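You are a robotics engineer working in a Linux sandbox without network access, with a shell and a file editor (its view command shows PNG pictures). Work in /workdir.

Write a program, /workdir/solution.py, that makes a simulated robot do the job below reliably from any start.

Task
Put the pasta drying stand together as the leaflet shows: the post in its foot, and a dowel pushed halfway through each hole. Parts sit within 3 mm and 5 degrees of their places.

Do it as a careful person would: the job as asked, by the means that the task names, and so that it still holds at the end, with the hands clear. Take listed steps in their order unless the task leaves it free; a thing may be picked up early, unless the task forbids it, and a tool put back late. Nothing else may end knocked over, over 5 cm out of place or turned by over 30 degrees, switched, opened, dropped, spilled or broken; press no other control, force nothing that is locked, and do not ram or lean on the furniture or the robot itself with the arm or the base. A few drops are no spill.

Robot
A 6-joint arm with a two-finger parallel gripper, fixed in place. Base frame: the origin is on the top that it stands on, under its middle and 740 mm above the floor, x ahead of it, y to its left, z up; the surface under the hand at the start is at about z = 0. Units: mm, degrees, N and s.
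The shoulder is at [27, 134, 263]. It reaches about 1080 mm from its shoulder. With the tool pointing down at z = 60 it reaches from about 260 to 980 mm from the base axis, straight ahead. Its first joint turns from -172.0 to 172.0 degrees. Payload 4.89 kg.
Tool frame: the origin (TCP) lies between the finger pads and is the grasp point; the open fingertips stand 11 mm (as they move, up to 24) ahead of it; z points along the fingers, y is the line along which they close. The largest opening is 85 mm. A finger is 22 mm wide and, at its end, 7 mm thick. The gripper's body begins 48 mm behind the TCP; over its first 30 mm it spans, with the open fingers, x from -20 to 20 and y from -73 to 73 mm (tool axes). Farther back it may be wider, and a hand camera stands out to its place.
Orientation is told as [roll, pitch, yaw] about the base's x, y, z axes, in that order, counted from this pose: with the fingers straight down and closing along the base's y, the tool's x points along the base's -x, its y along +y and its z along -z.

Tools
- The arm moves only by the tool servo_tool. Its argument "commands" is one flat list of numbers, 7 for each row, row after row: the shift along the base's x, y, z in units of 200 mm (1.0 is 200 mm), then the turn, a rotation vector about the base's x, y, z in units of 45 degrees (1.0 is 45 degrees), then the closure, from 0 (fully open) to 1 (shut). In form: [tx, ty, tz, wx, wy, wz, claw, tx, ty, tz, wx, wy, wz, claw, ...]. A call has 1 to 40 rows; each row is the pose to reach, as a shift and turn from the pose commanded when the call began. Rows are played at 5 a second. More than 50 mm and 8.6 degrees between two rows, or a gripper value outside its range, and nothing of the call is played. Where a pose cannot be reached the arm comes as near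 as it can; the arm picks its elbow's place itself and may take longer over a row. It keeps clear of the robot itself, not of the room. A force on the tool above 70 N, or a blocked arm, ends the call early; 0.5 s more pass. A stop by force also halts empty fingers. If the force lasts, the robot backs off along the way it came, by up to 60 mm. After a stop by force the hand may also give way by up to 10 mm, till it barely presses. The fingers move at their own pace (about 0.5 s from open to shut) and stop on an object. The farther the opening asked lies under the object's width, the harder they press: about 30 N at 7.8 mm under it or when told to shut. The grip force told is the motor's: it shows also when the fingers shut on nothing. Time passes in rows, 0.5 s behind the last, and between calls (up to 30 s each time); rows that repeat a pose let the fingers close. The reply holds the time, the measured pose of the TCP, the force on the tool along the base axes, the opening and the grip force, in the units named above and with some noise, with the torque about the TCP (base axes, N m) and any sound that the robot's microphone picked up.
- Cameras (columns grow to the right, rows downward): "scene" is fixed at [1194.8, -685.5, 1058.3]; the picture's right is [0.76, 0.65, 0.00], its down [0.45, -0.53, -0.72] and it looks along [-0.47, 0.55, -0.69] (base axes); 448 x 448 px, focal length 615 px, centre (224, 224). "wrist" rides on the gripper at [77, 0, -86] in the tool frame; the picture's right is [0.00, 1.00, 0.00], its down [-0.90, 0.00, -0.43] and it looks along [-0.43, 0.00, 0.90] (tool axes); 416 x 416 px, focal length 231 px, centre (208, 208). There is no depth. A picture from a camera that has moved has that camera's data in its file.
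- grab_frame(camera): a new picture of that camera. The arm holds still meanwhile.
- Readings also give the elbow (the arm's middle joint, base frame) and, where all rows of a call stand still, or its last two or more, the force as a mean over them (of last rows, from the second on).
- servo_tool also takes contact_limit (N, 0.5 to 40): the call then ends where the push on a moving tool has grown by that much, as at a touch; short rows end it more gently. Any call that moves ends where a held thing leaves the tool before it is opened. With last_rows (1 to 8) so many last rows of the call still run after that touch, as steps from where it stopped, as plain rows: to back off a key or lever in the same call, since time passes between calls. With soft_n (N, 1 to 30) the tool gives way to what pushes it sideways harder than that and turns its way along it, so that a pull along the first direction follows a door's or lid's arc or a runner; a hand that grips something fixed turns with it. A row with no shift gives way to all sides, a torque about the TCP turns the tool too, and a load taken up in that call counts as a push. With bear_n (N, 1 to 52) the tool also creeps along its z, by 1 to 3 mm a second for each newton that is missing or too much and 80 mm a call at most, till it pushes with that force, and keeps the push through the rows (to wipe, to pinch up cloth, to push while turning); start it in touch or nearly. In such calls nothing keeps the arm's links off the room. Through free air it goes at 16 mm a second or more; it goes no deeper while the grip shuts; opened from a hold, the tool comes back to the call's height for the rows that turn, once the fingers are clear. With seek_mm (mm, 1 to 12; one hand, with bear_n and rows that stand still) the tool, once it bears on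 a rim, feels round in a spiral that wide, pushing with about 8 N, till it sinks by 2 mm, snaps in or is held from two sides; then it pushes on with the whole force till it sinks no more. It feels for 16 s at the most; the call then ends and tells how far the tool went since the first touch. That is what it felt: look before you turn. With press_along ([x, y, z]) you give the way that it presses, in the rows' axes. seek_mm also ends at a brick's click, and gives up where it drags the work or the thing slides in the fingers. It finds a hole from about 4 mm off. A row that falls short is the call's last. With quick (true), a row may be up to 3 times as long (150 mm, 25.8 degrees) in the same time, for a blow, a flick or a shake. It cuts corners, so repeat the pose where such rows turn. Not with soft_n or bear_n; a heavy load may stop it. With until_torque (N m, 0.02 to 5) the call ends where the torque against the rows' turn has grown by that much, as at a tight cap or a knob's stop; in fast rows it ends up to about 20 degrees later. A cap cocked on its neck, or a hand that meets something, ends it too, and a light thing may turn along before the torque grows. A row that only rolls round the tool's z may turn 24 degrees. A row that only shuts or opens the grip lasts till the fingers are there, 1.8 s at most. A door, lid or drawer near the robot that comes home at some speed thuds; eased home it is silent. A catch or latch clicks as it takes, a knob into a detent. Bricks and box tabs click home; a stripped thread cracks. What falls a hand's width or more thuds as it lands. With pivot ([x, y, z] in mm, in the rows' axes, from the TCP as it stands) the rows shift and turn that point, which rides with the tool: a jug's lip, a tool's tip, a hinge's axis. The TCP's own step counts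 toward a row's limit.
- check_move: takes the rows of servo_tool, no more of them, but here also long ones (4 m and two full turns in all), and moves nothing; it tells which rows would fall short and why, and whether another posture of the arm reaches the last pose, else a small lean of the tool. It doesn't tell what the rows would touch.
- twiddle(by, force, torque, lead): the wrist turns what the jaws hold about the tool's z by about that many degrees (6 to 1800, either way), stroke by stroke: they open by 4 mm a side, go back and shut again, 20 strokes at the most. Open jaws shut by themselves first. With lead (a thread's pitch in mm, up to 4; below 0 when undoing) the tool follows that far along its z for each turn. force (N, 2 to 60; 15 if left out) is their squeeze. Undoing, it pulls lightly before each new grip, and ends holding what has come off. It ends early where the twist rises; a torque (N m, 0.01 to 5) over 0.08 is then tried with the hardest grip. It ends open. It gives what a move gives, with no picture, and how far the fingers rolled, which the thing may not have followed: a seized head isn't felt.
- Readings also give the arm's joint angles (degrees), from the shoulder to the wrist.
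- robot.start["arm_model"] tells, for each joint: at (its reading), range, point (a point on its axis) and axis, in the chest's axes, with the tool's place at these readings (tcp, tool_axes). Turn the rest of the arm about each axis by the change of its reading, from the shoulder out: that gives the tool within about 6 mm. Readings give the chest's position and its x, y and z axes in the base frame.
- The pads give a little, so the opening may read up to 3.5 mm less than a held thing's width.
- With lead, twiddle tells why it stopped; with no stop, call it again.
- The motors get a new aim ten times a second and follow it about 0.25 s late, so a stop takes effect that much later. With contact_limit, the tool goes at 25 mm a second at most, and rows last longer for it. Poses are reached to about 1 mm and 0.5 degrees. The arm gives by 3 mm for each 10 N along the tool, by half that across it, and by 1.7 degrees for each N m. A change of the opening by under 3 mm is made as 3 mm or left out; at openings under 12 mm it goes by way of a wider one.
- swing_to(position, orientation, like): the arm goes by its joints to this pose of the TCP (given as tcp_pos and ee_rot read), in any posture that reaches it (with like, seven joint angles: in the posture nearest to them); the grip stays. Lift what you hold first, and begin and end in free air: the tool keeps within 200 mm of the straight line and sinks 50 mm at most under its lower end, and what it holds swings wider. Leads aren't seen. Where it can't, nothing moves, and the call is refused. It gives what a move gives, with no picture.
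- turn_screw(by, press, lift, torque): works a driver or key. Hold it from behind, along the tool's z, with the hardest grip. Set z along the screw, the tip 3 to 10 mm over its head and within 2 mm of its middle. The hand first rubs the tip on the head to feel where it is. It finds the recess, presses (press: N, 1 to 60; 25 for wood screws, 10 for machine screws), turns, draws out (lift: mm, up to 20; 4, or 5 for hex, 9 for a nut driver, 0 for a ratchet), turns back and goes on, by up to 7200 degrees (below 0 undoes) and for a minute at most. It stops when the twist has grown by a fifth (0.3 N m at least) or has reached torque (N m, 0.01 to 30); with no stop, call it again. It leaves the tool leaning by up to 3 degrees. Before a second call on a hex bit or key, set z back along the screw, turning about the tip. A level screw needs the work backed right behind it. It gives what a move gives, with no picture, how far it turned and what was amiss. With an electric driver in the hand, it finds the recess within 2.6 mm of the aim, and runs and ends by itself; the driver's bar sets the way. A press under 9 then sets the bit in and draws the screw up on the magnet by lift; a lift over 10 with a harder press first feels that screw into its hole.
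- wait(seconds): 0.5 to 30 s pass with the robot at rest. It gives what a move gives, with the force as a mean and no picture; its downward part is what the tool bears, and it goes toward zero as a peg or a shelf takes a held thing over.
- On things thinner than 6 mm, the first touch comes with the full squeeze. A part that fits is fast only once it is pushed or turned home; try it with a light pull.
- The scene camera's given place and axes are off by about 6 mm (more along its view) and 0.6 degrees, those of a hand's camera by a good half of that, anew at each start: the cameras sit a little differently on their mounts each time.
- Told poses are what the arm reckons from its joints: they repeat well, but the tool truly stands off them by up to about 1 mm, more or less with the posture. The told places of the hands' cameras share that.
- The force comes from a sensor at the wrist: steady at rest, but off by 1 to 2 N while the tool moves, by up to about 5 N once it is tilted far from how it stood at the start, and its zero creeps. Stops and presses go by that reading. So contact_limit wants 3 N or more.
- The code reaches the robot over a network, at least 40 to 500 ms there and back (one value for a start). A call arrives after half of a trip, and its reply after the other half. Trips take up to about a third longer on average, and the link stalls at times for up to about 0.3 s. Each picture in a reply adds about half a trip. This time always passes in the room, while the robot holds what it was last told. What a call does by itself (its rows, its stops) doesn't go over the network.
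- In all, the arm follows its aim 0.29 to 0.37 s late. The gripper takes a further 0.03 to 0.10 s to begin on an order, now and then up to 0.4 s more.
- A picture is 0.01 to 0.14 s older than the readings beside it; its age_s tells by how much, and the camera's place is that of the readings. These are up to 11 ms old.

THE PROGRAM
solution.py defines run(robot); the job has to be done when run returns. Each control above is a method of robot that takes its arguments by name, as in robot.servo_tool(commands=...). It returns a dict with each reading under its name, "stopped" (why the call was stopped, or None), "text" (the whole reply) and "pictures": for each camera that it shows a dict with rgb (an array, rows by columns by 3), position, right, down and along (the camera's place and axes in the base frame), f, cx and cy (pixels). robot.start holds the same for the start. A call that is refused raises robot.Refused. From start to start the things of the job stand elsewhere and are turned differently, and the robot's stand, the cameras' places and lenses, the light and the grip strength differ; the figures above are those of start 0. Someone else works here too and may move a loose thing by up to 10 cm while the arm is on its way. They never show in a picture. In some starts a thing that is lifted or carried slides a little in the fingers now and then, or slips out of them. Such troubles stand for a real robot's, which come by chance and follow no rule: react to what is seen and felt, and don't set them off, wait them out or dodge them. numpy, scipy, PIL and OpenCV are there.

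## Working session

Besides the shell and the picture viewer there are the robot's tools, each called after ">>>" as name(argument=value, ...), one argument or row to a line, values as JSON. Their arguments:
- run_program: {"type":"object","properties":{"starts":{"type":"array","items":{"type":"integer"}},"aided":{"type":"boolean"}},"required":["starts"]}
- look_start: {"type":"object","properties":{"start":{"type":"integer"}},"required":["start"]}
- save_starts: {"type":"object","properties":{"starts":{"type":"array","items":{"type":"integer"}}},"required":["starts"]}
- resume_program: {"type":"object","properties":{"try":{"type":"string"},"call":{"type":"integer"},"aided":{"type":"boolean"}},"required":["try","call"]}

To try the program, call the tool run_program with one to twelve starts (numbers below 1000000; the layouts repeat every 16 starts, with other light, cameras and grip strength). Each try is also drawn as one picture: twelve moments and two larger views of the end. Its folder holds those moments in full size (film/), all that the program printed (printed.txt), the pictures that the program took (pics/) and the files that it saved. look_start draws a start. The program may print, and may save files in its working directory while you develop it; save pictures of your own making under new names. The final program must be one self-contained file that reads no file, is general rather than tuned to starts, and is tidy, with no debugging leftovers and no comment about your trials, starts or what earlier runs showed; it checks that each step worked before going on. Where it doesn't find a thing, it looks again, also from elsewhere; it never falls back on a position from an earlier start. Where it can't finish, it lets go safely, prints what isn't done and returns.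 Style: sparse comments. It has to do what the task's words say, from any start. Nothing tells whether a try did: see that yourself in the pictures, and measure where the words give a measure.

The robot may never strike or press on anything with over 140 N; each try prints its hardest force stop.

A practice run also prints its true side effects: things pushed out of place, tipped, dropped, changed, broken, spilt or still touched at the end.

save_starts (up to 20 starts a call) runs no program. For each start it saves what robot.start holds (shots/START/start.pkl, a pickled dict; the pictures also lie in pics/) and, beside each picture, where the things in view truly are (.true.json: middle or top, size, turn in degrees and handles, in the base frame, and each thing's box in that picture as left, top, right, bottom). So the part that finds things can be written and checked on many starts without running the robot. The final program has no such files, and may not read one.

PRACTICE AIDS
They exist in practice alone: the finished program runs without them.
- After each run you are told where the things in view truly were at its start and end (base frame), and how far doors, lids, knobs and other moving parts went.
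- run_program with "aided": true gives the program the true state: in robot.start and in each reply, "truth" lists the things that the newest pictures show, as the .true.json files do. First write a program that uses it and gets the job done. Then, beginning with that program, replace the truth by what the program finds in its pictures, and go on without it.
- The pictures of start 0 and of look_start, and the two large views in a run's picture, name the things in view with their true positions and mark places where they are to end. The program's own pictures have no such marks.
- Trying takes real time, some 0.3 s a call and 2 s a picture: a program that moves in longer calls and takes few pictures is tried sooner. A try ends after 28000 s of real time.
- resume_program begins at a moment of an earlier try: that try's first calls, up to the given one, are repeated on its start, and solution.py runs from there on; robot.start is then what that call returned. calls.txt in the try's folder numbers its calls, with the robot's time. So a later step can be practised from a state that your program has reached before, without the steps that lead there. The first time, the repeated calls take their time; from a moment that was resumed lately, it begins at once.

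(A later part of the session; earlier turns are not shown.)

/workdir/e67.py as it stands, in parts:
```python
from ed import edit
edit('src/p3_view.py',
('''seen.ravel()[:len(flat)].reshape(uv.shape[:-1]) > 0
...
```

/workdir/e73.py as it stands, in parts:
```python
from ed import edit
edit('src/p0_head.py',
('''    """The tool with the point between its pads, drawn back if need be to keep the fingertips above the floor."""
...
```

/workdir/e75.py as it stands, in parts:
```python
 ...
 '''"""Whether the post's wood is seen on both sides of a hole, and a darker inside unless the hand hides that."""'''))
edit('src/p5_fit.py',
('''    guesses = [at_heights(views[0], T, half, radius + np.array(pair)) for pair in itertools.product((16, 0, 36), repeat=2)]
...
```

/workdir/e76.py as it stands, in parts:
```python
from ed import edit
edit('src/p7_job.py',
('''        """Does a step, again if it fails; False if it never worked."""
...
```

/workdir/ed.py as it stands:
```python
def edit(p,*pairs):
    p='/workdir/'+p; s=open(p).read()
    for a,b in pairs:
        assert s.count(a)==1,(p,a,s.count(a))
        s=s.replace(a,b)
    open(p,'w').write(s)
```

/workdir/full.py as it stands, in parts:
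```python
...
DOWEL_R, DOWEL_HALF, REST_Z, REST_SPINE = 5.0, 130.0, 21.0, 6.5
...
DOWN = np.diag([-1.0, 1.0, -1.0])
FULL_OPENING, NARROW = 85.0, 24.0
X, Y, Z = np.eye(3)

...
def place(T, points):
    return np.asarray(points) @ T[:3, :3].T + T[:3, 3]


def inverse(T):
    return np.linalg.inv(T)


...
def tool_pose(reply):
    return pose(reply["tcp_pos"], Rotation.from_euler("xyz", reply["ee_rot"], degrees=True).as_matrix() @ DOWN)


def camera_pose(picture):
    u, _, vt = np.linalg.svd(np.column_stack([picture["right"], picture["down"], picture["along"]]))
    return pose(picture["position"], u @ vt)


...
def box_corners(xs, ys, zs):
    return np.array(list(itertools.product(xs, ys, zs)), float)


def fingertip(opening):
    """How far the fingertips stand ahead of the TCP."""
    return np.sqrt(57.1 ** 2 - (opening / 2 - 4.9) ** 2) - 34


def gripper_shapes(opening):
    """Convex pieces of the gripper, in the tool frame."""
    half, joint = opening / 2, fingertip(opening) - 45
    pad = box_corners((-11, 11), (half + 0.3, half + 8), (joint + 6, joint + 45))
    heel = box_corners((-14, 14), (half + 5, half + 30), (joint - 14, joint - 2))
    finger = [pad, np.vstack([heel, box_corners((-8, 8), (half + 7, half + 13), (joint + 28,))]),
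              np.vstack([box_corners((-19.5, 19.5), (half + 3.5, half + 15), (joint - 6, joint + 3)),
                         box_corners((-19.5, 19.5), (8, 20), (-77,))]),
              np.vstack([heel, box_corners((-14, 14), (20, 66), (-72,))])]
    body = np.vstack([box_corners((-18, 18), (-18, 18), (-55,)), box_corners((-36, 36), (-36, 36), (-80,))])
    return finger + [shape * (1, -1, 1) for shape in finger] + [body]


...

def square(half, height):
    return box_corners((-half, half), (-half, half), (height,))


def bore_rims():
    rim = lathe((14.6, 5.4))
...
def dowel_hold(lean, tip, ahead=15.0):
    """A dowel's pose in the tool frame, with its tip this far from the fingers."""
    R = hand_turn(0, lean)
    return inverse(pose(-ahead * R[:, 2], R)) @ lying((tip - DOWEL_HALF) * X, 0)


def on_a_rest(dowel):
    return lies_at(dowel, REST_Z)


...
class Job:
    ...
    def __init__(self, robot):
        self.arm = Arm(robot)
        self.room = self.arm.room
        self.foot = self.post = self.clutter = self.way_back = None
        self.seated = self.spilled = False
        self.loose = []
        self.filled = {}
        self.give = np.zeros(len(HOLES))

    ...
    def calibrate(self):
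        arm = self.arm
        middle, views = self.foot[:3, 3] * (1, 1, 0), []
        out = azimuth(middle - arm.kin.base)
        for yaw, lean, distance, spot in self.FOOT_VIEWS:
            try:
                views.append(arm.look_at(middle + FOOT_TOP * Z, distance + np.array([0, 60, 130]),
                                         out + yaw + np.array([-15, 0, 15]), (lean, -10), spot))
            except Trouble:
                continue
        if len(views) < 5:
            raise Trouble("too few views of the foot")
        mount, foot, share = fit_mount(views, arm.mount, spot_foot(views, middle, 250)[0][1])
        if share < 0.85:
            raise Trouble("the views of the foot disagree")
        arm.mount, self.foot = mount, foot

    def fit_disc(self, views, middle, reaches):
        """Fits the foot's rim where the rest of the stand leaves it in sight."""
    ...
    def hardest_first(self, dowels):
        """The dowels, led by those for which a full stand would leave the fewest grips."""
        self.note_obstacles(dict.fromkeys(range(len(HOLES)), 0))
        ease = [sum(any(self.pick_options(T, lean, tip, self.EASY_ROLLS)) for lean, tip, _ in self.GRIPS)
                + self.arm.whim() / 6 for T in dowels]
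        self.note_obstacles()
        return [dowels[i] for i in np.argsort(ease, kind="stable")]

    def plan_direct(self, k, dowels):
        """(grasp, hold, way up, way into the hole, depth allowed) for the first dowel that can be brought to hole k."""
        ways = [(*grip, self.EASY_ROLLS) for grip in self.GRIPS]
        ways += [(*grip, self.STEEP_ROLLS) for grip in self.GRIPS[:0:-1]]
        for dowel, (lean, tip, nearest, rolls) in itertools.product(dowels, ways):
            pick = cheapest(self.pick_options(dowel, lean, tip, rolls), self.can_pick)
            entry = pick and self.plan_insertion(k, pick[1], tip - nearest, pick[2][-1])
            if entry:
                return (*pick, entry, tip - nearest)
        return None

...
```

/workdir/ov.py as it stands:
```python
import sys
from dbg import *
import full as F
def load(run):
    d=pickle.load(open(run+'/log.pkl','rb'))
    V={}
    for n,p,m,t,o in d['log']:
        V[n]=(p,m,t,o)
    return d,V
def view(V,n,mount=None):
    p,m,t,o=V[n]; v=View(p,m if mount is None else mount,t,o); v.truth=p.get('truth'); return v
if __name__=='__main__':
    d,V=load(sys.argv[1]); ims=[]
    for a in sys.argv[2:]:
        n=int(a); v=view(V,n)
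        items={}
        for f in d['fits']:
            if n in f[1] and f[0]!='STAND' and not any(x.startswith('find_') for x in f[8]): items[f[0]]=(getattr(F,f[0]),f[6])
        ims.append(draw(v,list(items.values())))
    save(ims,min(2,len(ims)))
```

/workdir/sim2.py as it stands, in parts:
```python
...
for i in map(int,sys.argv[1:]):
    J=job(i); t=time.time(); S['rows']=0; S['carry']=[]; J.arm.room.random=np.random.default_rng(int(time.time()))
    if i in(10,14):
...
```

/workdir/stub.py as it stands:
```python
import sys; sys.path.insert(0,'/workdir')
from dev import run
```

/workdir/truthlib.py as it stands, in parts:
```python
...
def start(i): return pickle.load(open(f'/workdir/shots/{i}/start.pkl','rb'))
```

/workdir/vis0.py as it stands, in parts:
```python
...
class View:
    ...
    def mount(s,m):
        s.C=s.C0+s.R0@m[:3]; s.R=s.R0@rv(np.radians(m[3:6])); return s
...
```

View /workdir/view/a.png

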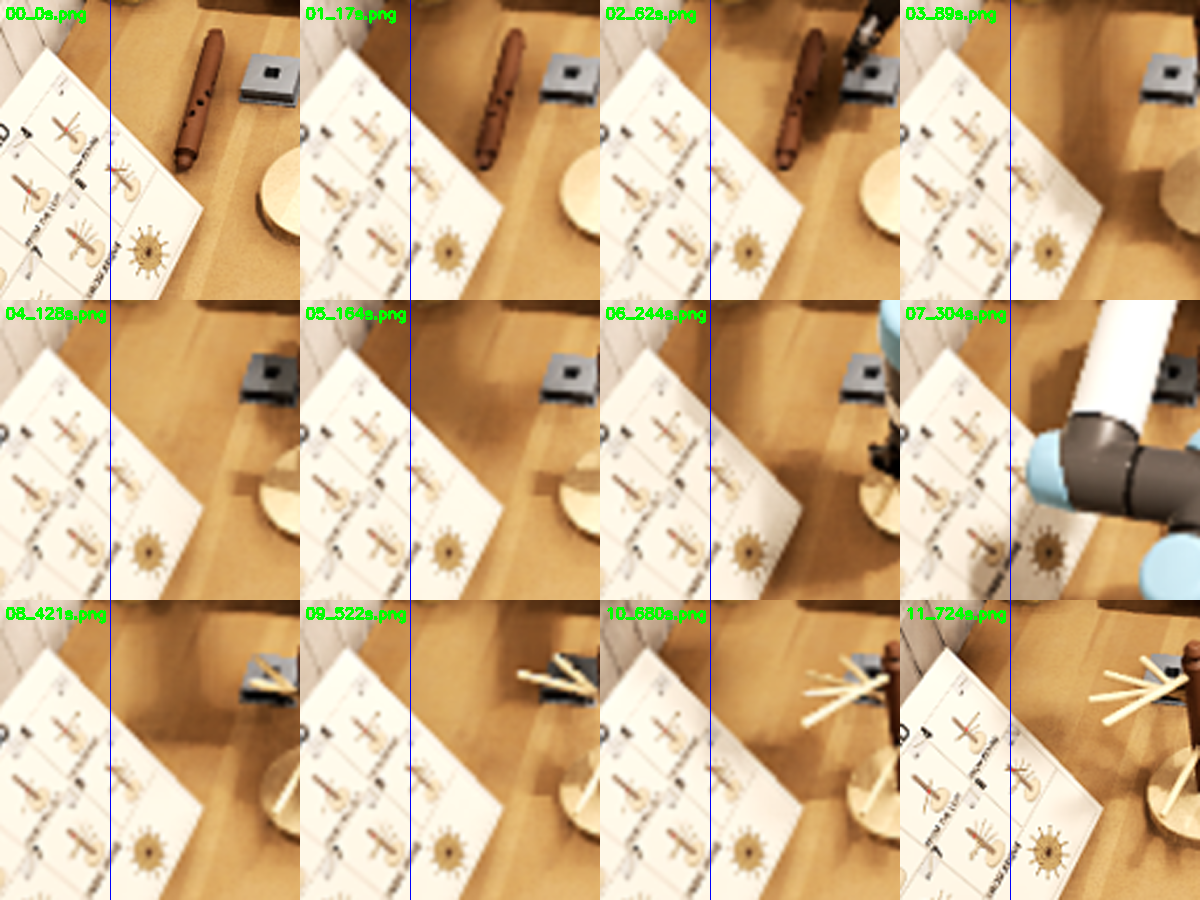

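```bash
cd /workdir && ls runs/038_start162/pics | grep png | tr '\n' ' '; cat runs/038_start162/printed.txt
```

```text
000_scene.png 000_wrist.png 001_scene.png 005_wrist.png 007_wrist.png 012_wrist.png 014_wrist.png 017_wrist.png 018_wrist.png 021_wrist.png 023_wrist.png 025_wrist.png 028_wrist.png 030_wrist.png 033_wrist.png 035_wrist.png 038_wrist.png 042_wrist.png 046_wrist.png 054_wrist.png 057_wrist.png 066_wrist.png 069_wrist.png 073_wrist.png 078_wrist.png 086_wrist.png 103_wrist.png 126_wrist.png 129_wrist.png 134_wrist.png 142_wrist.png 159_wrist.png 180_wrist.png 183_wrist.png 186_wrist.png 193_wrist.png 209_wrist.png 230_wrist.png 233_wrist.png 238_wrist.png 245_wrist.png 264_wrist.png 281_wrist.png 284_wrist.png 289_wrist.png 295_wrist.png 306_wrist.png 308_wrist.png 319_wrist.png 321_wrist.png 343_wrist.png 364_wrist.png 367_wrist.png 372_wrist.png 379_wrist.png 401_wrist.png 404_wrist.png 408_wrist.png 423_wrist.png 426_wrist.png The stand is assembled.
```

```bash
cd /workdir && python - <<'E'
import cv2,numpy as np
ims=[]
for n in (295,306,308,319,321,343):
    a=cv2.imread('runs/038_start162/pics/%03d_wrist.png'%n); a=cv2.resize(a,(520,520),interpolation=cv2.INTER_CUBIC); cv2.putText(a,str(n),(5,18),0,.6,(0,255,0),2); ims.append(a)
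cv2.imwrite('view/a.png',np.vstack([np.hstack(ims[i:i+3]) for i in (0,3)]))
E
```

```text
(no output)
```

View /workdir/view/a.png

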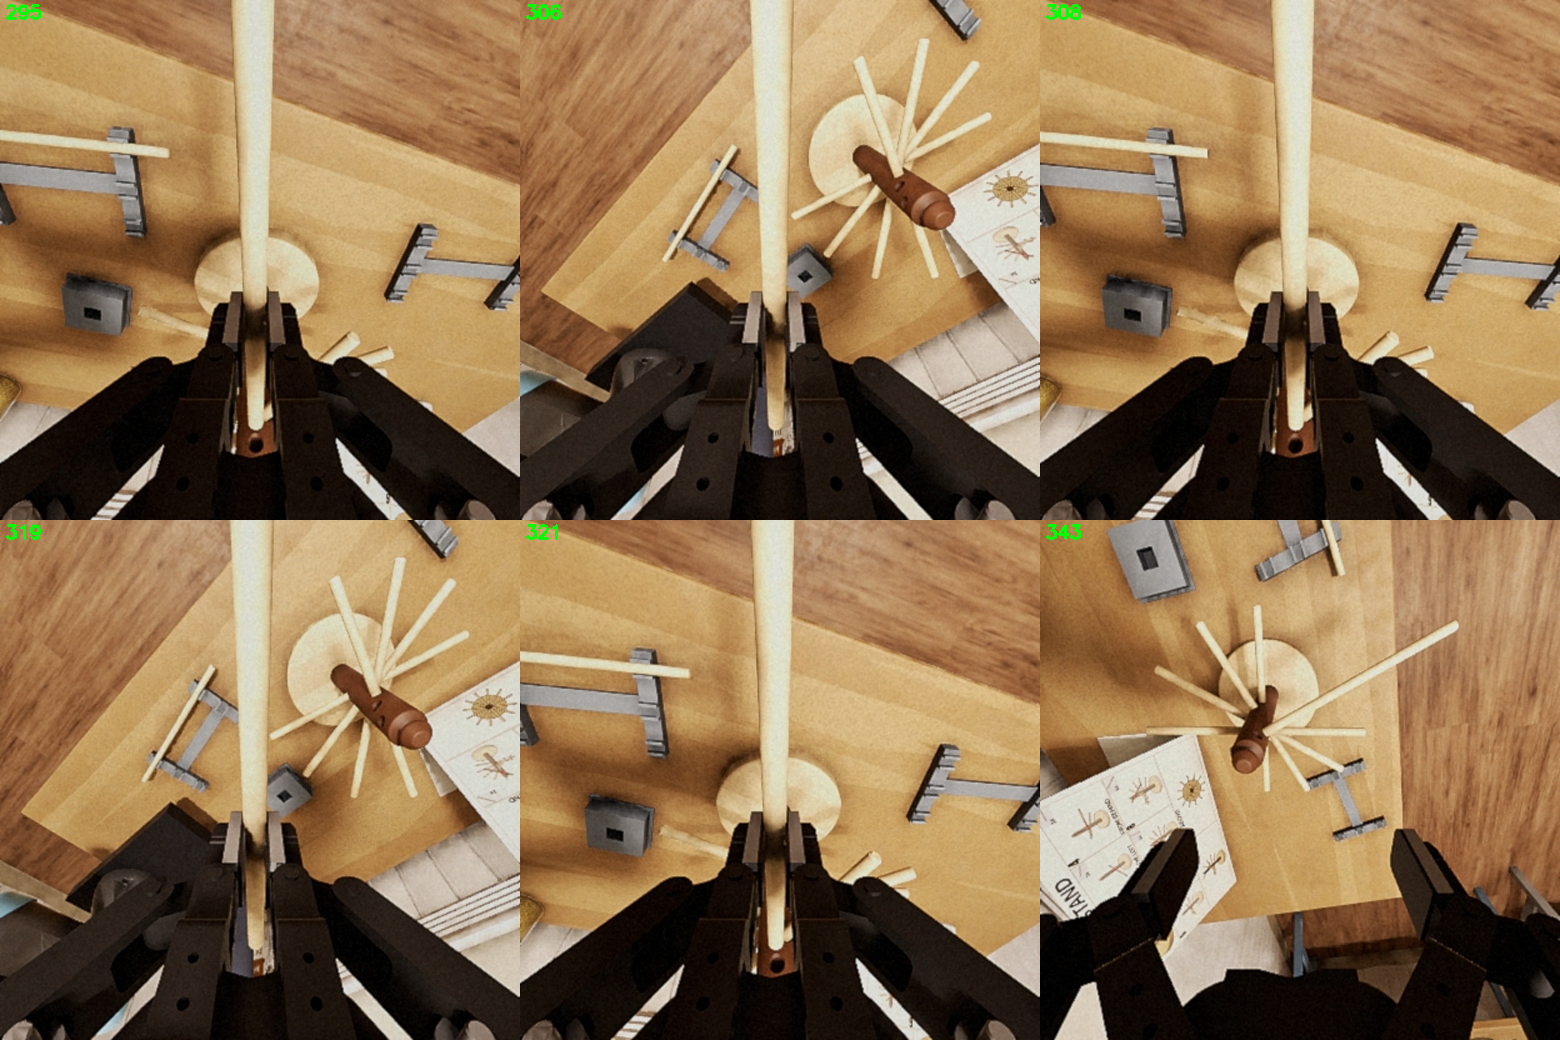

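```bash
cd /workdir && cp solution.py final_038.py && cp stub.py solution.py
```

```text
(no output)
```

>>> run_program(
  starts=[162,164],
  aided=true,
)

```text
start 162: the program ran to its end; ended at 701 s after 367 calls; force stops 0; side effects: none; picture: runs/039_start162/film.png
truly, at the start (base frame, mm): round foot middle [112.0, -574.0, 14.0], turned 78.0 degrees; drilled post middle [-103.0, -414.0, 17.0], turned 5.0 degrees; dowel middle [262.0, -832.0, 21.0], turned 102.0 degrees; dowel middle [216.0, -841.0, 21.0], turned 102.0 degrees; dowel middle [172.0, -850.0, 21.0], turned 102.0 degrees; dowel middle [230.0, -307.0, 21.0], turned 102.0 degrees; dowel middle [183.0, -317.0, 21.0], turned 102.0 degrees; dowel middle [140.0, -326.0, 21.0], turned 102.0 degrees
truly, at the end (base frame, mm): round foot middle [112.0, -574.0, 14.0], turned 78.0 degrees; drilled post middle [112.0, -574.0, 148.0], turned -102.0 degrees; dowel middle [112.0, -575.0, 128.0], turned 78.0 degrees; dowel middle [112.0, -574.0, 176.0], turned 138.0 degrees; dowel middle [112.0, -574.0, 224.0], turned 17.0 degrees; dowel middle [112.0, -574.0, 248.0], turned -133.0 degrees; dowel middle [111.0, -574.0, 200.0], turned 168.0 degrees; dowel middle [112.0, -574.0, 152.0], turned -72.0 degrees
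The stand is assembled.
real time 639 s, cpu 35 s

start 164: the program ran to its end; ended at 1640 s after 653 calls; force stops 0; side effects: none; picture: runs/039_start164/film.png
truly, at the start (base frame, mm): round foot middle [125.0, -552.0, 14.0], turned -81.0 degrees; drilled post middle [19.0, -447.0, 17.0], turned 90.0 degrees; dowel middle [216.0, -851.0, 21.0], turned 74.0 degrees; dowel middle [171.0, -839.0, 21.0], turned 74.0 degrees; dowel middle [127.0, -827.0, 21.0], turned 74.0 degrees; dowel middle [266.0, -246.0, 21.0], turned 101.0 degrees; dowel middle [219.0, -255.0, 21.0], turned 101.0 degrees; dowel middle [176.0, -263.0, 21.0], turned 101.0 degrees; dowel rest middle [220.0, -255.0, 11.0], turned 101.0 degrees
truly, at the end (base frame, mm): round foot middle [126.0, -552.0, 14.0], turned -77.0 degrees; drilled post middle [126.0, -551.0, 148.0], turned -77.0 degrees; dowel middle [127.0, -551.0, 152.0], turned 133.0 degrees; dowel middle [126.0, -552.0, 248.0], turned -107.0 degrees; dowel middle [127.0, -551.0, 224.0], turned 43.0 degrees; dowel middle [126.0, -551.0, 176.0], turned 163.0 degrees; dowel middle [126.0, -552.0, 200.0], turned -165.0 degrees; dowel middle [126.0, -551.0, 128.0], turned 103.0 degrees
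dowel 1: the dowel has shifted in the fingers
dowel 1: the dowel has shifted in the fingers
dowel 2: the dowel has shifted in the fingers
dowel 3: the dowel has shifted in the fingers
dowel 3: the dowel has shifted in the fingers
dowel 3: the dowel has shifted in the fingers
dowel 3: the dowel has shifted in the fingers
dowel 3: the dowel has shifted in the fingers
The stand is assembled.
real time 1422 s, cpu 127 s
```

```bash
cd /workdir && grep -n 'fit HELD_DOWEL' runs/039_start164/out.txt | awk '{k=$4; if(!(k in best)||$6>best[k]){best[k]=$6; line[k]=$0}; if(!(k in seen)){seen[k]=1; ord[++n]=k}} END{for(i=1;i<=n;i++) print line[ord[i]]}' | sed 's/  */ /g' | cut -c1-200; grep -n -E '!!|> fill_hole|> aim' runs/039_start164/out.txt | grep -v '^[0-9]*:      ' | cut -c1-100 | head -60
```

```text
65: fit HELD_DOWEL [75] share 0.20 moved [ 0. -0. -0.] [ 0.1 -2.7 0. ] ERR [-0.1 0.5 -1.1] yaw 87.8/103.3 true 103.0 tilt 89.6 true 17
102: fit HELD_DOWEL [107] share 0.20 moved [ 0. -0. -0.] [ 0.1 -2.6 0. ] ERR [-0. 0.2 -0.9] yaw 90.8/103.0 true 103.0 tilt 89.5 true 12
139: fit HELD_DOWEL [141] share 0.89 moved [-0. 0.1 0. ] [ 0.1 -0.3 -0. ] ERR [ 0.6 -1.4 -0.1] yaw -82.4/103.5 true 104.0 tilt 91.8 true 9
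211: fit HELD_DOWEL [188] share 0.20 moved [ 0. -0.1 0. ] [ 0.2 -6.4 0. ] ERR [ 0.4 -0.2 -0.1] yaw 130.6/133.1 true -47.0 tilt 85.6 true 8
249: fit HELD_DOWEL [218] share 0.97 moved [-0. 0.1 -0. ] [ 0.1 0.2 -0. ] ERR [-1.6 1.5 0.2] yaw 33.7/133.1 true 133.0 tilt 92.1 true 13
323: fit HELD_DOWEL [269] share 0.20 moved [0. 0.1 0. ] [ 0.1 -5.8 0. ] ERR [ 0.2 -0.7 1.6] yaw 162.0/163.5 true 164.0 tilt 86.3 true 9
360: fit HELD_DOWEL [301] share 0.20 moved [ 0. 0.1 -0. ] [ 0.1 -2.4 0. ] ERR [ 0.3 -0.1 0.3] yaw -162.3/163.4 true 164.0 tilt 89.4 true 8
397: fit HELD_DOWEL [330] share 0.20 moved [ 0. -0.1 0. ] [ -0. -17.1 0. ] ERR [-0.7 0.2 5.8] yaw 163.2/163.6 true 164.0 tilt 74.8 true 21
435: fit HELD_DOWEL [360] share 0.20 moved [ 0. 0.1 -0. ] [ 0. -2.5 0. ] ERR [ 0.1 0.1 -1.4] yaw 74.6/164.4 true 164.0 tilt 89.9 true 30
472: fit HELD_DOWEL [391] share 0.20 moved [0. 0. 0.] [ 0. -4.7 0. ] ERR [-0.3 0.3 0.1] yaw 80.5/165.3 true 164.0 tilt 87.7 true 32
510: fit HELD_DOWEL [418] share 0.94 moved [-0. 0.2 0.7] [ 0.1 -0.1 0. ] ERR [-0.9 -0.1 -0.4] yaw 13.5/-166.6 true -166.0 tilt 92.3 true 8
560: fit HELD_DOWEL [453] share 0.92 moved [-0. 0.2 0. ] [ 0. -0. -0.] ERR [-0.6 -0.2 -0. ] yaw 43.3/-136.7 true 43.0 tilt 91.9 true 9
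633: fit HELD_DOWEL [503] share 0.94 moved [ 0. 0.2 -0. ] [ 0.1 -0.1 -0. ] ERR [ 0.2 0.3 -0.1] yaw 76.2/-106.7 true -107.0 tilt 92.0 true 9
769: fit HELD_DOWEL [580] share 0.97 moved [-0. 0.2 -2.4] [0. 1.3 0. ] ERR [-0.8 -0.5 0.5] yaw -18.7/162.9 true 163.0 tilt 93.2 true 9
46:> fill_hole [0] #60 117s
63:    > aim [0, 0, 0] #71 137s
73:    !! the dowel has shifted in the fingers
74:  !! the dowel has shifted in the fingers
78:> fill_hole [0] #81 180s
100:    > aim [0, 0, 0] #103 223s
110:    !! the dowel has shifted in the fingers
111:  !! the dowel has shifted in the fingers
115:> fill_hole [0] #113 272s
137:    > aim [0, 0, 0] #135 319s
191:> fill_hole [1] #174 422s
209:    > aim [1, 0, 0] #186 441s
219:    !! the dowel has shifted in the fingers
220:  !! the dowel has shifted in the fingers
225:> fill_hole [1] #192 465s
247:    > aim [1, 0, -12] #214 512s
303:> fill_hole [2] #253 574s
321:    > aim [2, 0, 0] #266 592s
331:    !! the dowel has shifted in the fingers
332:  !! the dowel has shifted in the fingers
336:> fill_hole [2] #275 627s
358:    > aim [2, 0, 0] #297 675s
368:    !! the dowel has shifted in the fingers
369:  !! the dowel has shifted in the fingers
373:> fill_hole [2] #306 713s
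395:    > aim [2, 0, 0] #327 752s
405:    !! the dowel has shifted in the fingers
406:  !! the dowel has shifted in the fingers
411:> fill_hole [2] #335 785s
433:    > aim [2, 0, -24] #357 823s
443:    !! the dowel has shifted in the fingers
444:  !! the dowel has shifted in the fingers
448:> fill_hole [2] #365 852s
470:    > aim [2, 0, -24] #387 890s
480:    !! the dowel has shifted in the fingers
481:  !! the dowel has shifted in the fingers
485:> fill_hole [3] #396 928s
508:    > aim [3, 0, 0] #416 972s
540:> fill_hole [4] #439 1017s
558:    > aim [4, 0, 0] #451 1035s
613:> fill_hole [5] #487 1103s
631:    > aim [5, 0, 0] #500 1126s
747:> fill_hole [2] #562 1253s
765:    > aim [2, 0, 0] #576 1278s
```

```bash
cd /workdir && cat > crop.py <<'E'
import sys,pickle,cv2,numpy as np
d=pickle.load(open(sys.argv[1]+'/log.pkl','rb')); V={e[0]:e for e in d['log']}; ims=[]
for n in map(int,sys.argv[2:]):
    a=V[n][1]['rgb'][:,:,::-1]; c=cv2.resize(a[290:380,170:240],None,fx=5,fy=5,interpolation=cv2.INTER_NEAREST); cv2.putText(c,str(n),(5,18),0,.6,(0,255,0),2); ims.append(c)
while len(ims)%4: ims.append(ims[0]*0)
cv2.imwrite('view/a.png',np.vstack([np.hstack(ims[i:i+4]) for i in range(0,len(ims),4)]))
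E
python crop.py runs/039_start164 75 141 188 218 269 301 360 418; cat t_held.py
```

```text
import sys,glob,pickle
from full import *
np.set_printoptions(precision=1,suppress=True,linewidth=200)
for d in sorted(sum((glob.glob('runs/%s*'%a) for a in sys.argv[1:]),[])):
    try: L=pickle.load(open(d+'/log.pkl','rb'))
    except Exception: continue
    log={e[0]:e for e in L['log']}; g={}
    for f in L['fits']:
        if f[0]=='HELD_DOWEL': g.setdefault(f[1][0],[]).append(f)
    for n,fs in g.items():
        f=max(fs,key=lambda f:f[7]); v=View(*log[n][1:])
        tr=[np.array(t['centre']) for t in log[n][1].get('truth') or [] if t['name']=='dowel']
        if not tr: continue
        c=min(tr,key=lambda p:np.linalg.norm(p-f[6][:3,3])); fr=f[3]
        if np.linalg.norm(c-f[6][:3,3])>30: continue
        out=[((f[6][:3,3]-c)@fr[:3,0],f[7])]
        for sx in (1,4):
            sp=np.array(f[4]); sp[0]=sx; sp[2]=min(sp[2],0.5)
            R,s=fit(HELD_DOWEL,[v],f[6],fr,sp,(3,2,2)); out.append(((R[:3,3]-c)@fr[:3,0],s))
        print(d[5:],n,int(f[4][2]>1),' '.join('%.1f %.2f'%o for o in out),flush=True)
```

View /workdir/view/a.png

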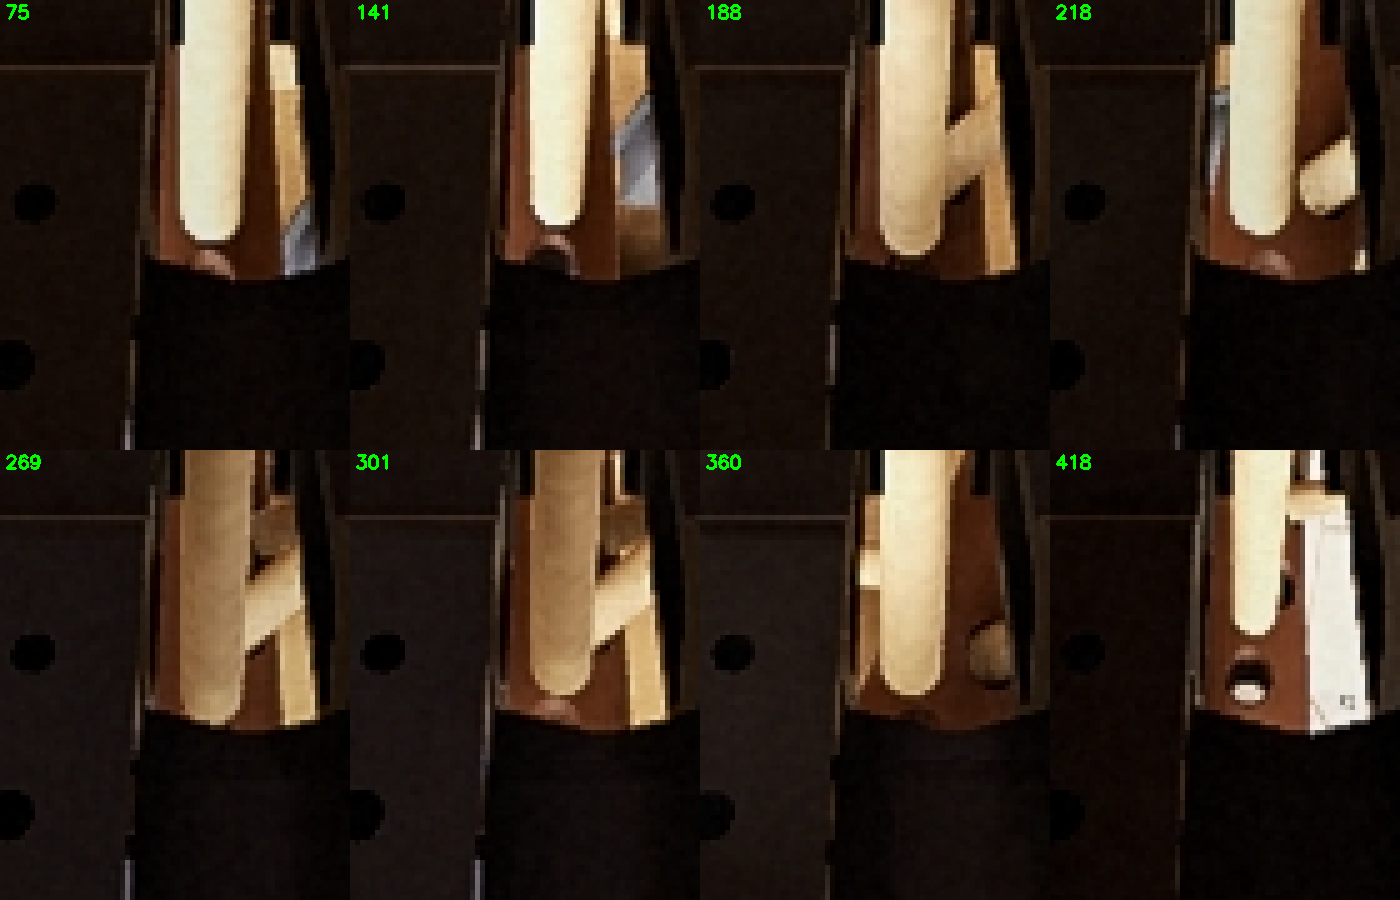

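```bash
cd /workdir && sed -n '46,75p;191,219p' runs/039_start164/out.txt | sed 's/  */ /g' | cut -c1-190; python ov.py runs/039_start164 75 188
```

```text
> fill_hole [0] #60 117s
 > insert_dowel [0] #60 117s
 > take_dowel [0] #60 117s
 > locate_dowel [0] #60 117s
 > plan_dowel [0] #61 118s
 > plan_move [] #61 118s
 = [ 217.5 -853.8 21. ] ((0, 0), 35) slope 0.0 draw [0. 0. 2.]
 find_dowels [63] [ 127.6 -826.3 21. ]ERR [0.6 0.7 0. ] yaw -1 | [ 216.2 -851.2 21. ]ERR [ 0.2 -0.2 0. ] yaw | [ 170.6 -838.4 21. ]ERR [-0.4 0.6 0. ] yaw 
 > plan_dowel [0] #63 122s
 > plan_move [] #63 122s
 = [ 216.2 -851.2 21. ] ((0, 0), 35) slope 0.0 draw [0. 0. 2.]
 fit DOWEL_SIDES [67] share 0.91 moved [-0. 0.5 -0. ] [-0. 0. -0.1] ERR [-0.3 -0. -0. ] yaw -15.8/74.2 true 74.0 tilt 90.0 true 8
 > take [10.0, 0.0] #67 130s
 #68 [ 213.1 -834.7 69.7] F [ 0.1 0.2 -0.6] w 24.1 T [-0.05, 0.0, 0.02]
 #69 [ 219.5 -829.6 35.4] F [-0.1 0.6 0.2] w 24.1 T [-0.12, 0.0, -0.02]
 #70 [ 219.5 -829.6 35.5] F [-0.1 0.7 0.5] w 10.0 T [-0.09, 0.03, 0.01]
 #71 [ 219.4 -829.4 110.2] F [-0.1 0.2 -0.7] w 10.0 T [-0.02, -0.07, -0.03]
 > aim [0, 0, 0] #71 137s
 > look_at_held_dowel [] #75 155s
 fit HELD_DOWEL [75] share 0.20 moved [ 0. -0. -0.] [ 0.1 -2.7 0. ] ERR [-0.1 0.5 -1.1] yaw 87.8/103.3 true 103.0 tilt 89.6 true 17
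 fit HELD_DOWEL [75] share 0.20 moved [ 0. -0. -0.] [0.1 0.2 0. ] ERR [-0.1 0.5 -1.2] yaw 92.6/103.3 true 103.0 tilt 89.5 true 17
 fit HELD_DOWEL [75] share 0.20 moved [ 0. -0. -0.] [ 0.1 -5.3 0. ] ERR [-0.1 0.5 -1. ] yaw 10.0/103.3 true 103.0 tilt 90.0 true 17
 fit HELD_DOWEL [75] share 0.20 moved [ 0. -0. -0.] [0.1 3. 0. ] ERR [-0.1 0.5 -1.3] yaw 95.3/103.3 true 103.0 tilt 89.3 true 17
 fit HELD_DOWEL [75] share 0.20 moved [ 0. -0. -0.] [ 0.1 -8.1 0. ] ERR [-0.1 0.5 -0.9] yaw -49.2/103.3 true 103.0 tilt 90.2 true 17
 fit HELD_DOWEL [75] share 0.20 moved [ 0. -0. -0.] [0.1 6.6 0. ] ERR [-0.1 0.5 -1.4] yaw 97.4/103.3 true 103.0 tilt 88.9 true 17
 !! the dowel has shifted in the fingers
 !! the dowel has shifted in the fingers
 !! the dowel has shifted in the fingers
 !! the dowel has shifted in the fingers
> let_go [] #75 155s
> fill_hole [1] #174 422s
 > insert_dowel [1] #174 422s
 > take_dowel [1] #174 422s
 > locate_dowel [1] #174 422s
 > plan_dowel [1] #175 423s
 > plan_move [] #175 423s
 = [ 128.9 -828.9 21. ] ((0, 0), 35) slope 0.0 draw [0. 0. 2.]
 > look_across [] #177 427s
 find_dowels [177, 179] [ 127.9 -826.1 21. ]ERR [-0.1 0.9 0. ] yaw | [ 171. -838.4 21. ]ERR [-0. 0.6 0. ] yaw | [ 215.9 -850.8 21. ]ERR [0.9 0.2 0. ] yaw -1 
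 > plan_dowel [1] #179 430s
 > plan_move [] #179 430s
 = [ 127.9 -826.1 21. ] ((0, 0), 35) slope -0.0 draw [0. 0. 2.]
 fit DOWEL_SIDES [182] share 0.99 moved [ 0. -0.2 0. ] [-0. -0. 0.1] ERR [-0.3 0.9 0. ] yaw -105.7/-105.7 true 74.0 tilt 90.0 true 9
 > take [10.0, 0.0] #182 434s
 #183 [ 123.7 -840.4 69.6] F [-0.4 0.3 0.3] w 24.1 T [0.0, -0.1, 0.05]
 #184 [ 122.4 -847. 36. ] F [-0.2 0.4 0.7] w 24.1 T [-0.06, -0.03, 0.03]
 #185 [ 122.3 -847. 36. ] F [-0.5 0.3 0.9] w 9.6 T [0.15, -0.11, 0.06]
 #186 [ 122.1 -847.1 110.5] F [-0.7 0.2 0.4] w 9.6 T [-0.02, -0.09, 0.02]
 > aim [1, 0, 0] #186 441s
 > look_at_held_dowel [] #188 449s
 fit HELD_DOWEL [188] share 0.20 moved [ 0. -0.1 0. ] [ 0.2 -6.4 0. ] ERR [ 0.4 -0.2 -0.1] yaw 130.6/133.1 true -47.0 tilt 85.6 true 8
 fit HELD_DOWEL [188] share 0.20 moved [ 0. -0.1 0. ] [ 0.2 -3.8 0. ] ERR [ 0.4 -0.2 -0.3] yaw 130.7/133.1 true -47.0 tilt 85.2 true 8
 fit HELD_DOWEL [188] share 0.20 moved [ 0. -0.1 0. ] [ 0.2 -9.2 0. ] ERR [ 0.4 -0.2 -0. ] yaw 130.5/133.1 true -47.0 tilt 85.8 true 8
 fit HELD_DOWEL [188] share 0.20 moved [ 0. -0.1 0. ] [ 0.2 -0.9 0. ] ERR [ 0.4 -0.2 -0.3] yaw 130.7/133.1 true -47.0 tilt 85.1 true 8
 fit HELD_DOWEL [188] share 0.20 moved [ 0. -0. 0.] [ 0.2 -12. 0. ] ERR [ 0.4 -0.2 0.1] yaw 130.5/133.1 true -47.0 tilt 86.0 true 8
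 fit HELD_DOWEL [188] share 0.20 moved [ 0. -0.1 0. ] [0.2 2.7 0. ] ERR [ 0.4 -0.2 -0.5] yaw 130.8/133.1 true -47.0 tilt 84.7 true 8
 !! the dowel has shifted in the fingers
 !! the dowel has shifted in the fingers
 !! the dowel has shifted in the fingers
```

View /workdir/view/a.png

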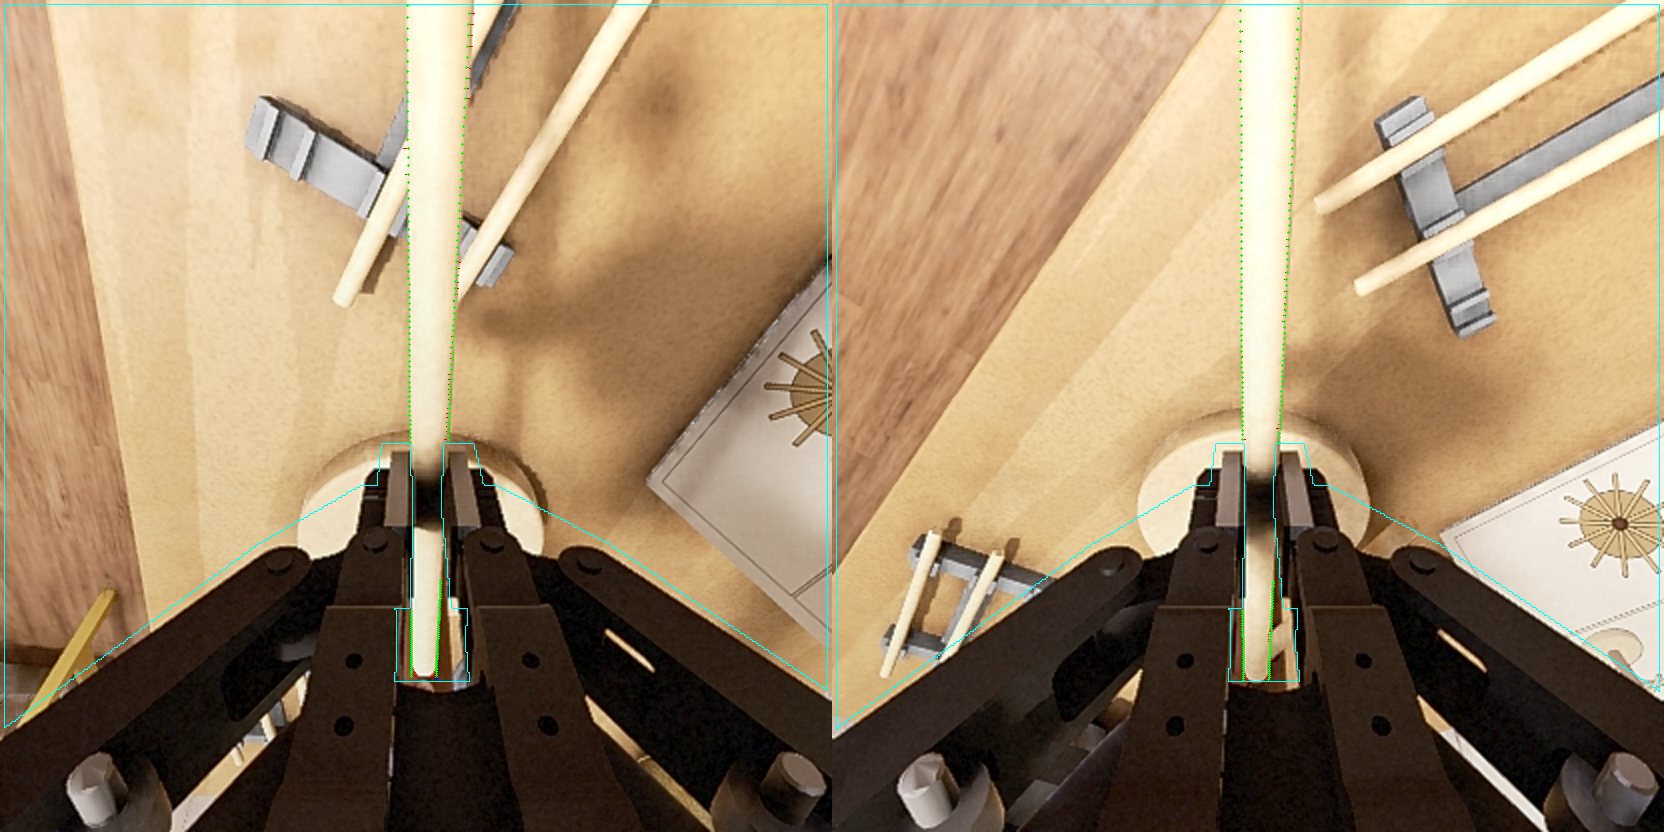

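```bash
cd /workdir && grep -E 'fit HELD_DOWEL' runs/039_start164/out.txt | awk '{k=$3; if(!(k in s)){s[k]=1; print k,$5,$(NF-2),$NF}}' | tr '\n' ';'; echo; cat > t_tip.py <<'E'
import glob,pickle
from full import *
np.set_printoptions(precision=1,suppress=True,linewidth=200)
rows=[]
def margin(m,f,lean,tip,ahead=15):
    held=dowel_hold(lean,tip,ahead); p=place(held,DOWEL_HALF*Z)+(0,0,-5)
    v=lambda q:(lambda l:l[...,1]/l[...,2]*f)((q-m[:3,3])@m[:3,:3])
    return min(v(np.array([18,0,-55.])),v(np.array([36,0,-80.])))-v(p)
for d in sorted(glob.glob('shots/*/start.pkl')):
    s=pickle.load(open(d,'rb')); p=s['pictures']['wrist']; m=inverse(tool_pose(s))@camera_pose(p); rows.append((d.split('/')[1],m,p['f']))
for d in sorted(glob.glob('runs/03[2-9]*/log.pkl')):
    e=pickle.load(open(d,'rb'))['log']; e=[x for x in e if x[3] is not None][-1]; rows.append((d.split('/')[1][-3:],e[2],e[1]['f']))
out=[(margin(m,f,12,105),n,m[:3,3],f,[margin(m,f,*g) for g in((25,178),(20,145),(16,105),(20,105))]) for n,m,f in rows]
out.sort(key=lambda e:e[0])
for o in out[:14]+out[30:32]+out[-3:]: print('%.1f'%o[0],o[1],o[2],'%.0f'%o[3],np.array(o[4]))
print(len(out))
E
python t_tip.py
```

```text
[75] 0.20 89.6 17;[107] 0.20 89.5 12;[141] 0.89 91.8 9;[188] 0.20 85.6 8;[218] 0.97 92.1 13;[269] 0.20 86.3 9;[301] 0.20 89.4 8;[330] 0.20 74.8 21;[360] 0.20 89.9 30;[391] 0.20 87.7 32;[418] 0.94 92.3 8;[453] 0.92 91.9 9;[503] 0.94 92.0 9;[580] 0.71 89.1 9;
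4.3 164 [ 76.8  -3.5 -95.5] 231 [13.9  8.  13.4 22.3]
13.8 153 [ 73.8   0.1 -90. ] 231 [24.7 18.3 23.3 32.6]
18.4 162 [ 79.6   2.  -91.8] 231 [29.9 23.3 27.9 37. ]
19.8 146 [ 75.9  -3.1 -89.3] 231 [31.5 24.7 29.5 38.8]
20.3 150 [ 79.7   0.5 -91.2] 231 [32.1 25.3 29.8 39. ]
20.7 142 [ 75.1  -1.6 -88.5] 231 [32.6 25.7 30.5 39.9]
20.8 140 [ 82.9   0.8 -92.8] 231 [32.6 25.9 30.2 39.3]
22.4 152 [ 78.2  -1.6 -89.6] 231 [34.4 27.5 32.  41.2]
23.7 141 [ 77.8   0.4 -89. ] 231 [35.8 28.9 33.3 42.6]
25.2 155 [ 73.4   3.5 -86.2] 231 [37.5 30.5 35.1 44.6]
26.3 151 [ 76.2  -3.4 -87.4] 231 [38.7 31.7 36.  45.5]
28.2 14 [ 75.9  -0.2 -86.7] 231 [40.8 33.7 38.  47.5]
28.4 30 [ 75.8   0.3 -86.6] 231 [41.1 33.9 38.2 47.7]
28.4 13 [ 76.   -0.1 -86.7] 231 [41.1 33.9 38.2 47.7]
30.1 137 [ 78.8   1.8 -87.6] 231 [43.  35.8 39.9 49.3]
30.1 4 [ 76.2  -0.6 -86.3] 231 [43.  35.8 39.9 49.5]
51.3 143 [ 76.9   1.2 -81.3] 231 [66.5 58.4 61.6 71.6]
57.2 135 [ 74.6   1.8 -78.9] 231 [72.7 64.5 67.6 77.6]
57.8 158 [ 73.1   0.1 -78.3] 231 [73.3 65.1 68.3 78.5]
65
```

```bash
cd /workdir && cat > e77.py <<'E'
from ed import edit
edit('src/p0_head.py',
('''FULL_OPENING, NARROW = 85.0, 24.0
''','''PALM_HALF, PALM_Z = 18.0, -55.0
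FULL_OPENING, NARROW = 85.0, 24.0
'''))
edit('src/p3_view.py',
('''    body = np.vstack([box_corners((-18, 18), (-18, 18), (-55,)), box_corners((-36, 36), (-36, 36), (-80,))])
''','''    body = np.vstack([square(PALM_HALF, PALM_Z), square(36, -80)])
'''),
('''def fingertip(opening):''','''def square(half, height):
    return box_corners((-half, half), (-half, half), (height,))


def fingertip(opening):'''))
edit('src/p5_fit.py',
('''def square(half, height):
    return box_corners((-half, half), (-half, half), (height,))


''',''))
edit('src/p7_job.py',
('''def on_a_rest(dowel):''','''def lean_for_sight(eye, lean, tip):
    """This lean, or more if the camera needs it to see the held dowel's tip well clear of the palm."""
    def dip(point):
        return np.degrees(np.arctan2(point[2] - eye[2], eye[0] - point[0]))

    while dip(place(dowel_hold(lean, tip), DOWEL_HALF * Z)) < dip((PALM_HALF, 0, PALM_Z)) + 4.6:
        lean += 1
    return lean


def on_a_rest(dowel):'''),
('''        self.loose = []
        self.filled = {}
''','''        self.grips = self.GRIPS
        self.loose = []
        self.filled = {}
'''),
('''        arm.mount, self.foot = mount, foot
''','''        arm.mount, self.foot = mount, foot
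        self.grips = [(lean_for_sight(mount[:3, 3], lean, tip), tip, nearest) for lean, tip, nearest in self.GRIPS]
'''),
('for lean, tip, _ in self.GRIPS)','for lean, tip, _ in self.grips)'),
('''        ways = [(*grip, self.EASY_ROLLS) for grip in self.GRIPS]
        ways += [(*grip, self.STEEP_ROLLS) for grip in self.GRIPS[:0:-1]]
''','''        ways = [(*grip, self.EASY_ROLLS) for grip in self.grips]
        ways += [(*grip, self.STEEP_ROLLS) for grip in self.grips[:0:-1]]
'''))
E
PYTHONPATH=. python e77.py; ./build.sh; python - <<'E'
from full import *
for eye in ([76.8,0,-95.5],[73.8,0,-90],[79.6,0,-91.8],[77,0,-86],[74,0,-98],[72,0,-100]):
    print(eye,[lean_for_sight(np.array(eye),l,t) for l,t,_ in Job.GRIPS])
E
cat t_route.py | head -30; sed 's/J=job(i); t=time.time();/J=job(i); J.grips=[(l,t,n) for l,(_,t,n) in zip(eval(__import__("os").environ["LEANS"]),J.GRIPS)]; t=time.time();/' sim2.py > sim3.py
(LEANS='(28,25,18)' timeout 560 python sim3.py 0 1 2 3 4 5 6 7 > s2a.txt 2>&1 & LEANS='(28,25,18)' timeout 560 python sim3.py 8 9 10 11 12 13 14 15 > s2b.txt 2>&1; wait); cat s2a.txt s2b.txt | cut -c1-170
```

```text
[76.8, 0, -95.5] [28, 25, 19]
[73.8, 0, -90] [25, 21, 15]
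[79.6, 0, -91.8] [25, 20, 13]
[77, 0, -86] [25, 20, 12]
[74, 0, -98] [32, 29, 24]
[72, 0, -100] [35, 32, 27]
from feas import *
from types import SimpleNamespace
np.set_printoptions(precision=1,suppress=True,linewidth=220)
def job(i,filled=()):
    L,r=room(i); J=Job(SimpleNamespace(start=start(i))); J.room=J.arm.room=r; r.ceiling=r.CLUTTER
    f=L['round foot'][0]; J.foot=level_pose([*f['centre'][:2],0],f['yaw']); J.post=shifted(J.foot,SEAT_Z*Z); J.filled={k:0 for k in filled}; J.seated=True
    J.loose=[lying(np.array(d['centre'],float),d['yaw']) for d in L['dowel']]
    J.clutter=np.zeros((0,3)); J.note_obstacles(); return J
if __name__=='__main__':
    J=job(0,range(3)); r=J.room
    D=[d for d in J.loose if d[0,3]<500]
    dowel,held,lift,_,_=J.plan_dowel(3,D); g=dowel@inverse(held); print(g[:3,3],g[:3,2])
    for b in (0,55,100,150):
        q=K.solve(drawn_back(g,b)); print(b,q,r.clearance(q,30),r.clearance(q,30,working=True))
    q=K.solve(drawn_back(g,55))[0]
    print(r.route(J.arm.joints,q,30) is not None)
L 0 (180, -12)/130 (180, 24)/130 (180, 0)/35 (180, 0)/90 (180, 0)/130 (180, 0)/130 carry rows 287 edge<30 0.00 end 0 stand 0.00 fixed 0.02 z 247 14s
L 1 (0, 0)/35 (0, 0)/35 (0, 0)/35 (180, 0)/90 (180, 0)/130 (180, 0)/130 carry rows 337 edge<30 0.00 end 0 stand 0.00 fixed 0.00 z 225 14s
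L 2 (180, 0)/35 (0, 0)/35 (0, 0)/35 (0, 0)/130 (0, 0)/90 (0, 0)/35 carry rows 185 edge<30 0.01 end 0 stand 0.02 fixed 0.00 z 184 13s
L 3 (0, 0)/130 (0, 0)/130 (0, 0)/130 (0, 0)/130 (0, 0)/130 (180, 24)/130 carry rows 193 edge<30 0.00 end 0 stand 0.00 fixed 0.00 z 178 13s
L 4 (0, -12)/35 (180, 0)/90 (180, 0)/35 (180, 0)/35 (180, 0)/130 (180, 0)/130 carry rows 220 edge<30 0.06 end 1 stand 0.05 fixed 0.00 z 250 13s
Traceback (most recent call last):
  File "/workdir/full.py", line 1173, in persist
    step(*args)
    ~~~~^^^^^^^
  File "/workdir/full.py", line 1948, in fill_hole
    self.insert_dowel(k)
    ~~~~~~~~~~~~~~~~~^^^
  File "/workdir/full.py", line 1859, in insert_dowel
    hole, held = self.aim(k, held, side, roll)
                 ~~~~~~~~^^^^^^^^^^^^^^^^^^^^^
  File "/workdir/full.py", line 1822, in aim
    arm.travel(self.aim_pose(k, held, side, roll))
    ~~~~~~~~~~^^^^^^^^^^^^^^^^^^^^^^^^^^^^^^^^^^^^
  File "/workdir/full.py", line 1039, in travel
    raise Trouble("no free way for the arm")
full.Trouble: no free way for the arm

During handling of the above exception, another exception occurred:

Traceback (most recent call last):
  File "/workdir/sim3.py", line 42, in <module>
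    ok=J.persist('d%d'%k,J.fill_hole,k,tries=3)
  File "/workdir/full.py", line 1175, in persist
    except (Trouble, ValueError, self.arm.robot.Refused) as trouble:
                                 ^^^^^^^^^^^^^^^^^^^^^^
AttributeError: 'types.SimpleNamespace' object has no attribute 'Refused'
L 8 (180, 0)/35 (180, 0)/130 (180, 0)/35 (180, 0)/35 (180, 0)/35 (180, 0)/130 carry rows 202 edge<30 0.00 end 0 stand 0.00 fixed 0.00 z 184 13s
L 9 (180, 0)/35 (0, 0)/90 (0, 0)/35 (0, 0)/35 (0, 0)/130 (0, 0)/130 carry rows 395 edge<30 0.09 end 2 stand 0.09 fixed 0.00 z 241 12s
L 10 (180, 0)/130 (180, 0)/130 (180, -12)/130 (180, 0)/130 (0, 0)/130 (0, 0)/130 carry rows 301 edge<30 0.00 end 0 stand 0.00 fixed 0.00 z 212 12s
L 11 (0, 0)/35 (0, 0)/35 (0, 0)/35 (0, 0)/130 (0, 0)/130 (0, -12)/130 carry rows 242 edge<30 0.22 end 0 stand 0.00 fixed 0.00 z 262 12s
L 12 (0, 0)/35 (0, 0)/90 (180, 0)/130 (0, 0)/130 (0, 0)/130 (180, -24)/130 carry rows 199 edge<30 0.05 end 1 stand 0.13 fixed 0.00 z 253 21s
L 13 (0, -12)/130 (180, 0)/130 (180, 0)/130 (180, 0)/130 (0, 0)/130 (0, -24)/130 carry rows 210 edge<30 0.28 end 0 stand 0.00 fixed 0.00 z 205 14s
L 14 (0, 0)/35 (0, 0)/35 (180, 0)/35 (180, 0)/90 (180, 0)/130 (180, -24)/130 carry rows 281 edge<30 0.33 end 0 stand 0.15 fixed 0.00 z 298 25s
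L 15 (0, 0)/35 (0, 0)/90 (0, 0)/35 (180, -12)/130 (0, 0)/130 (180, 0)/130 carry rows 236 edge<30 0.27 end 0 stand 0.12 fixed 0.00 z 261 19s
```

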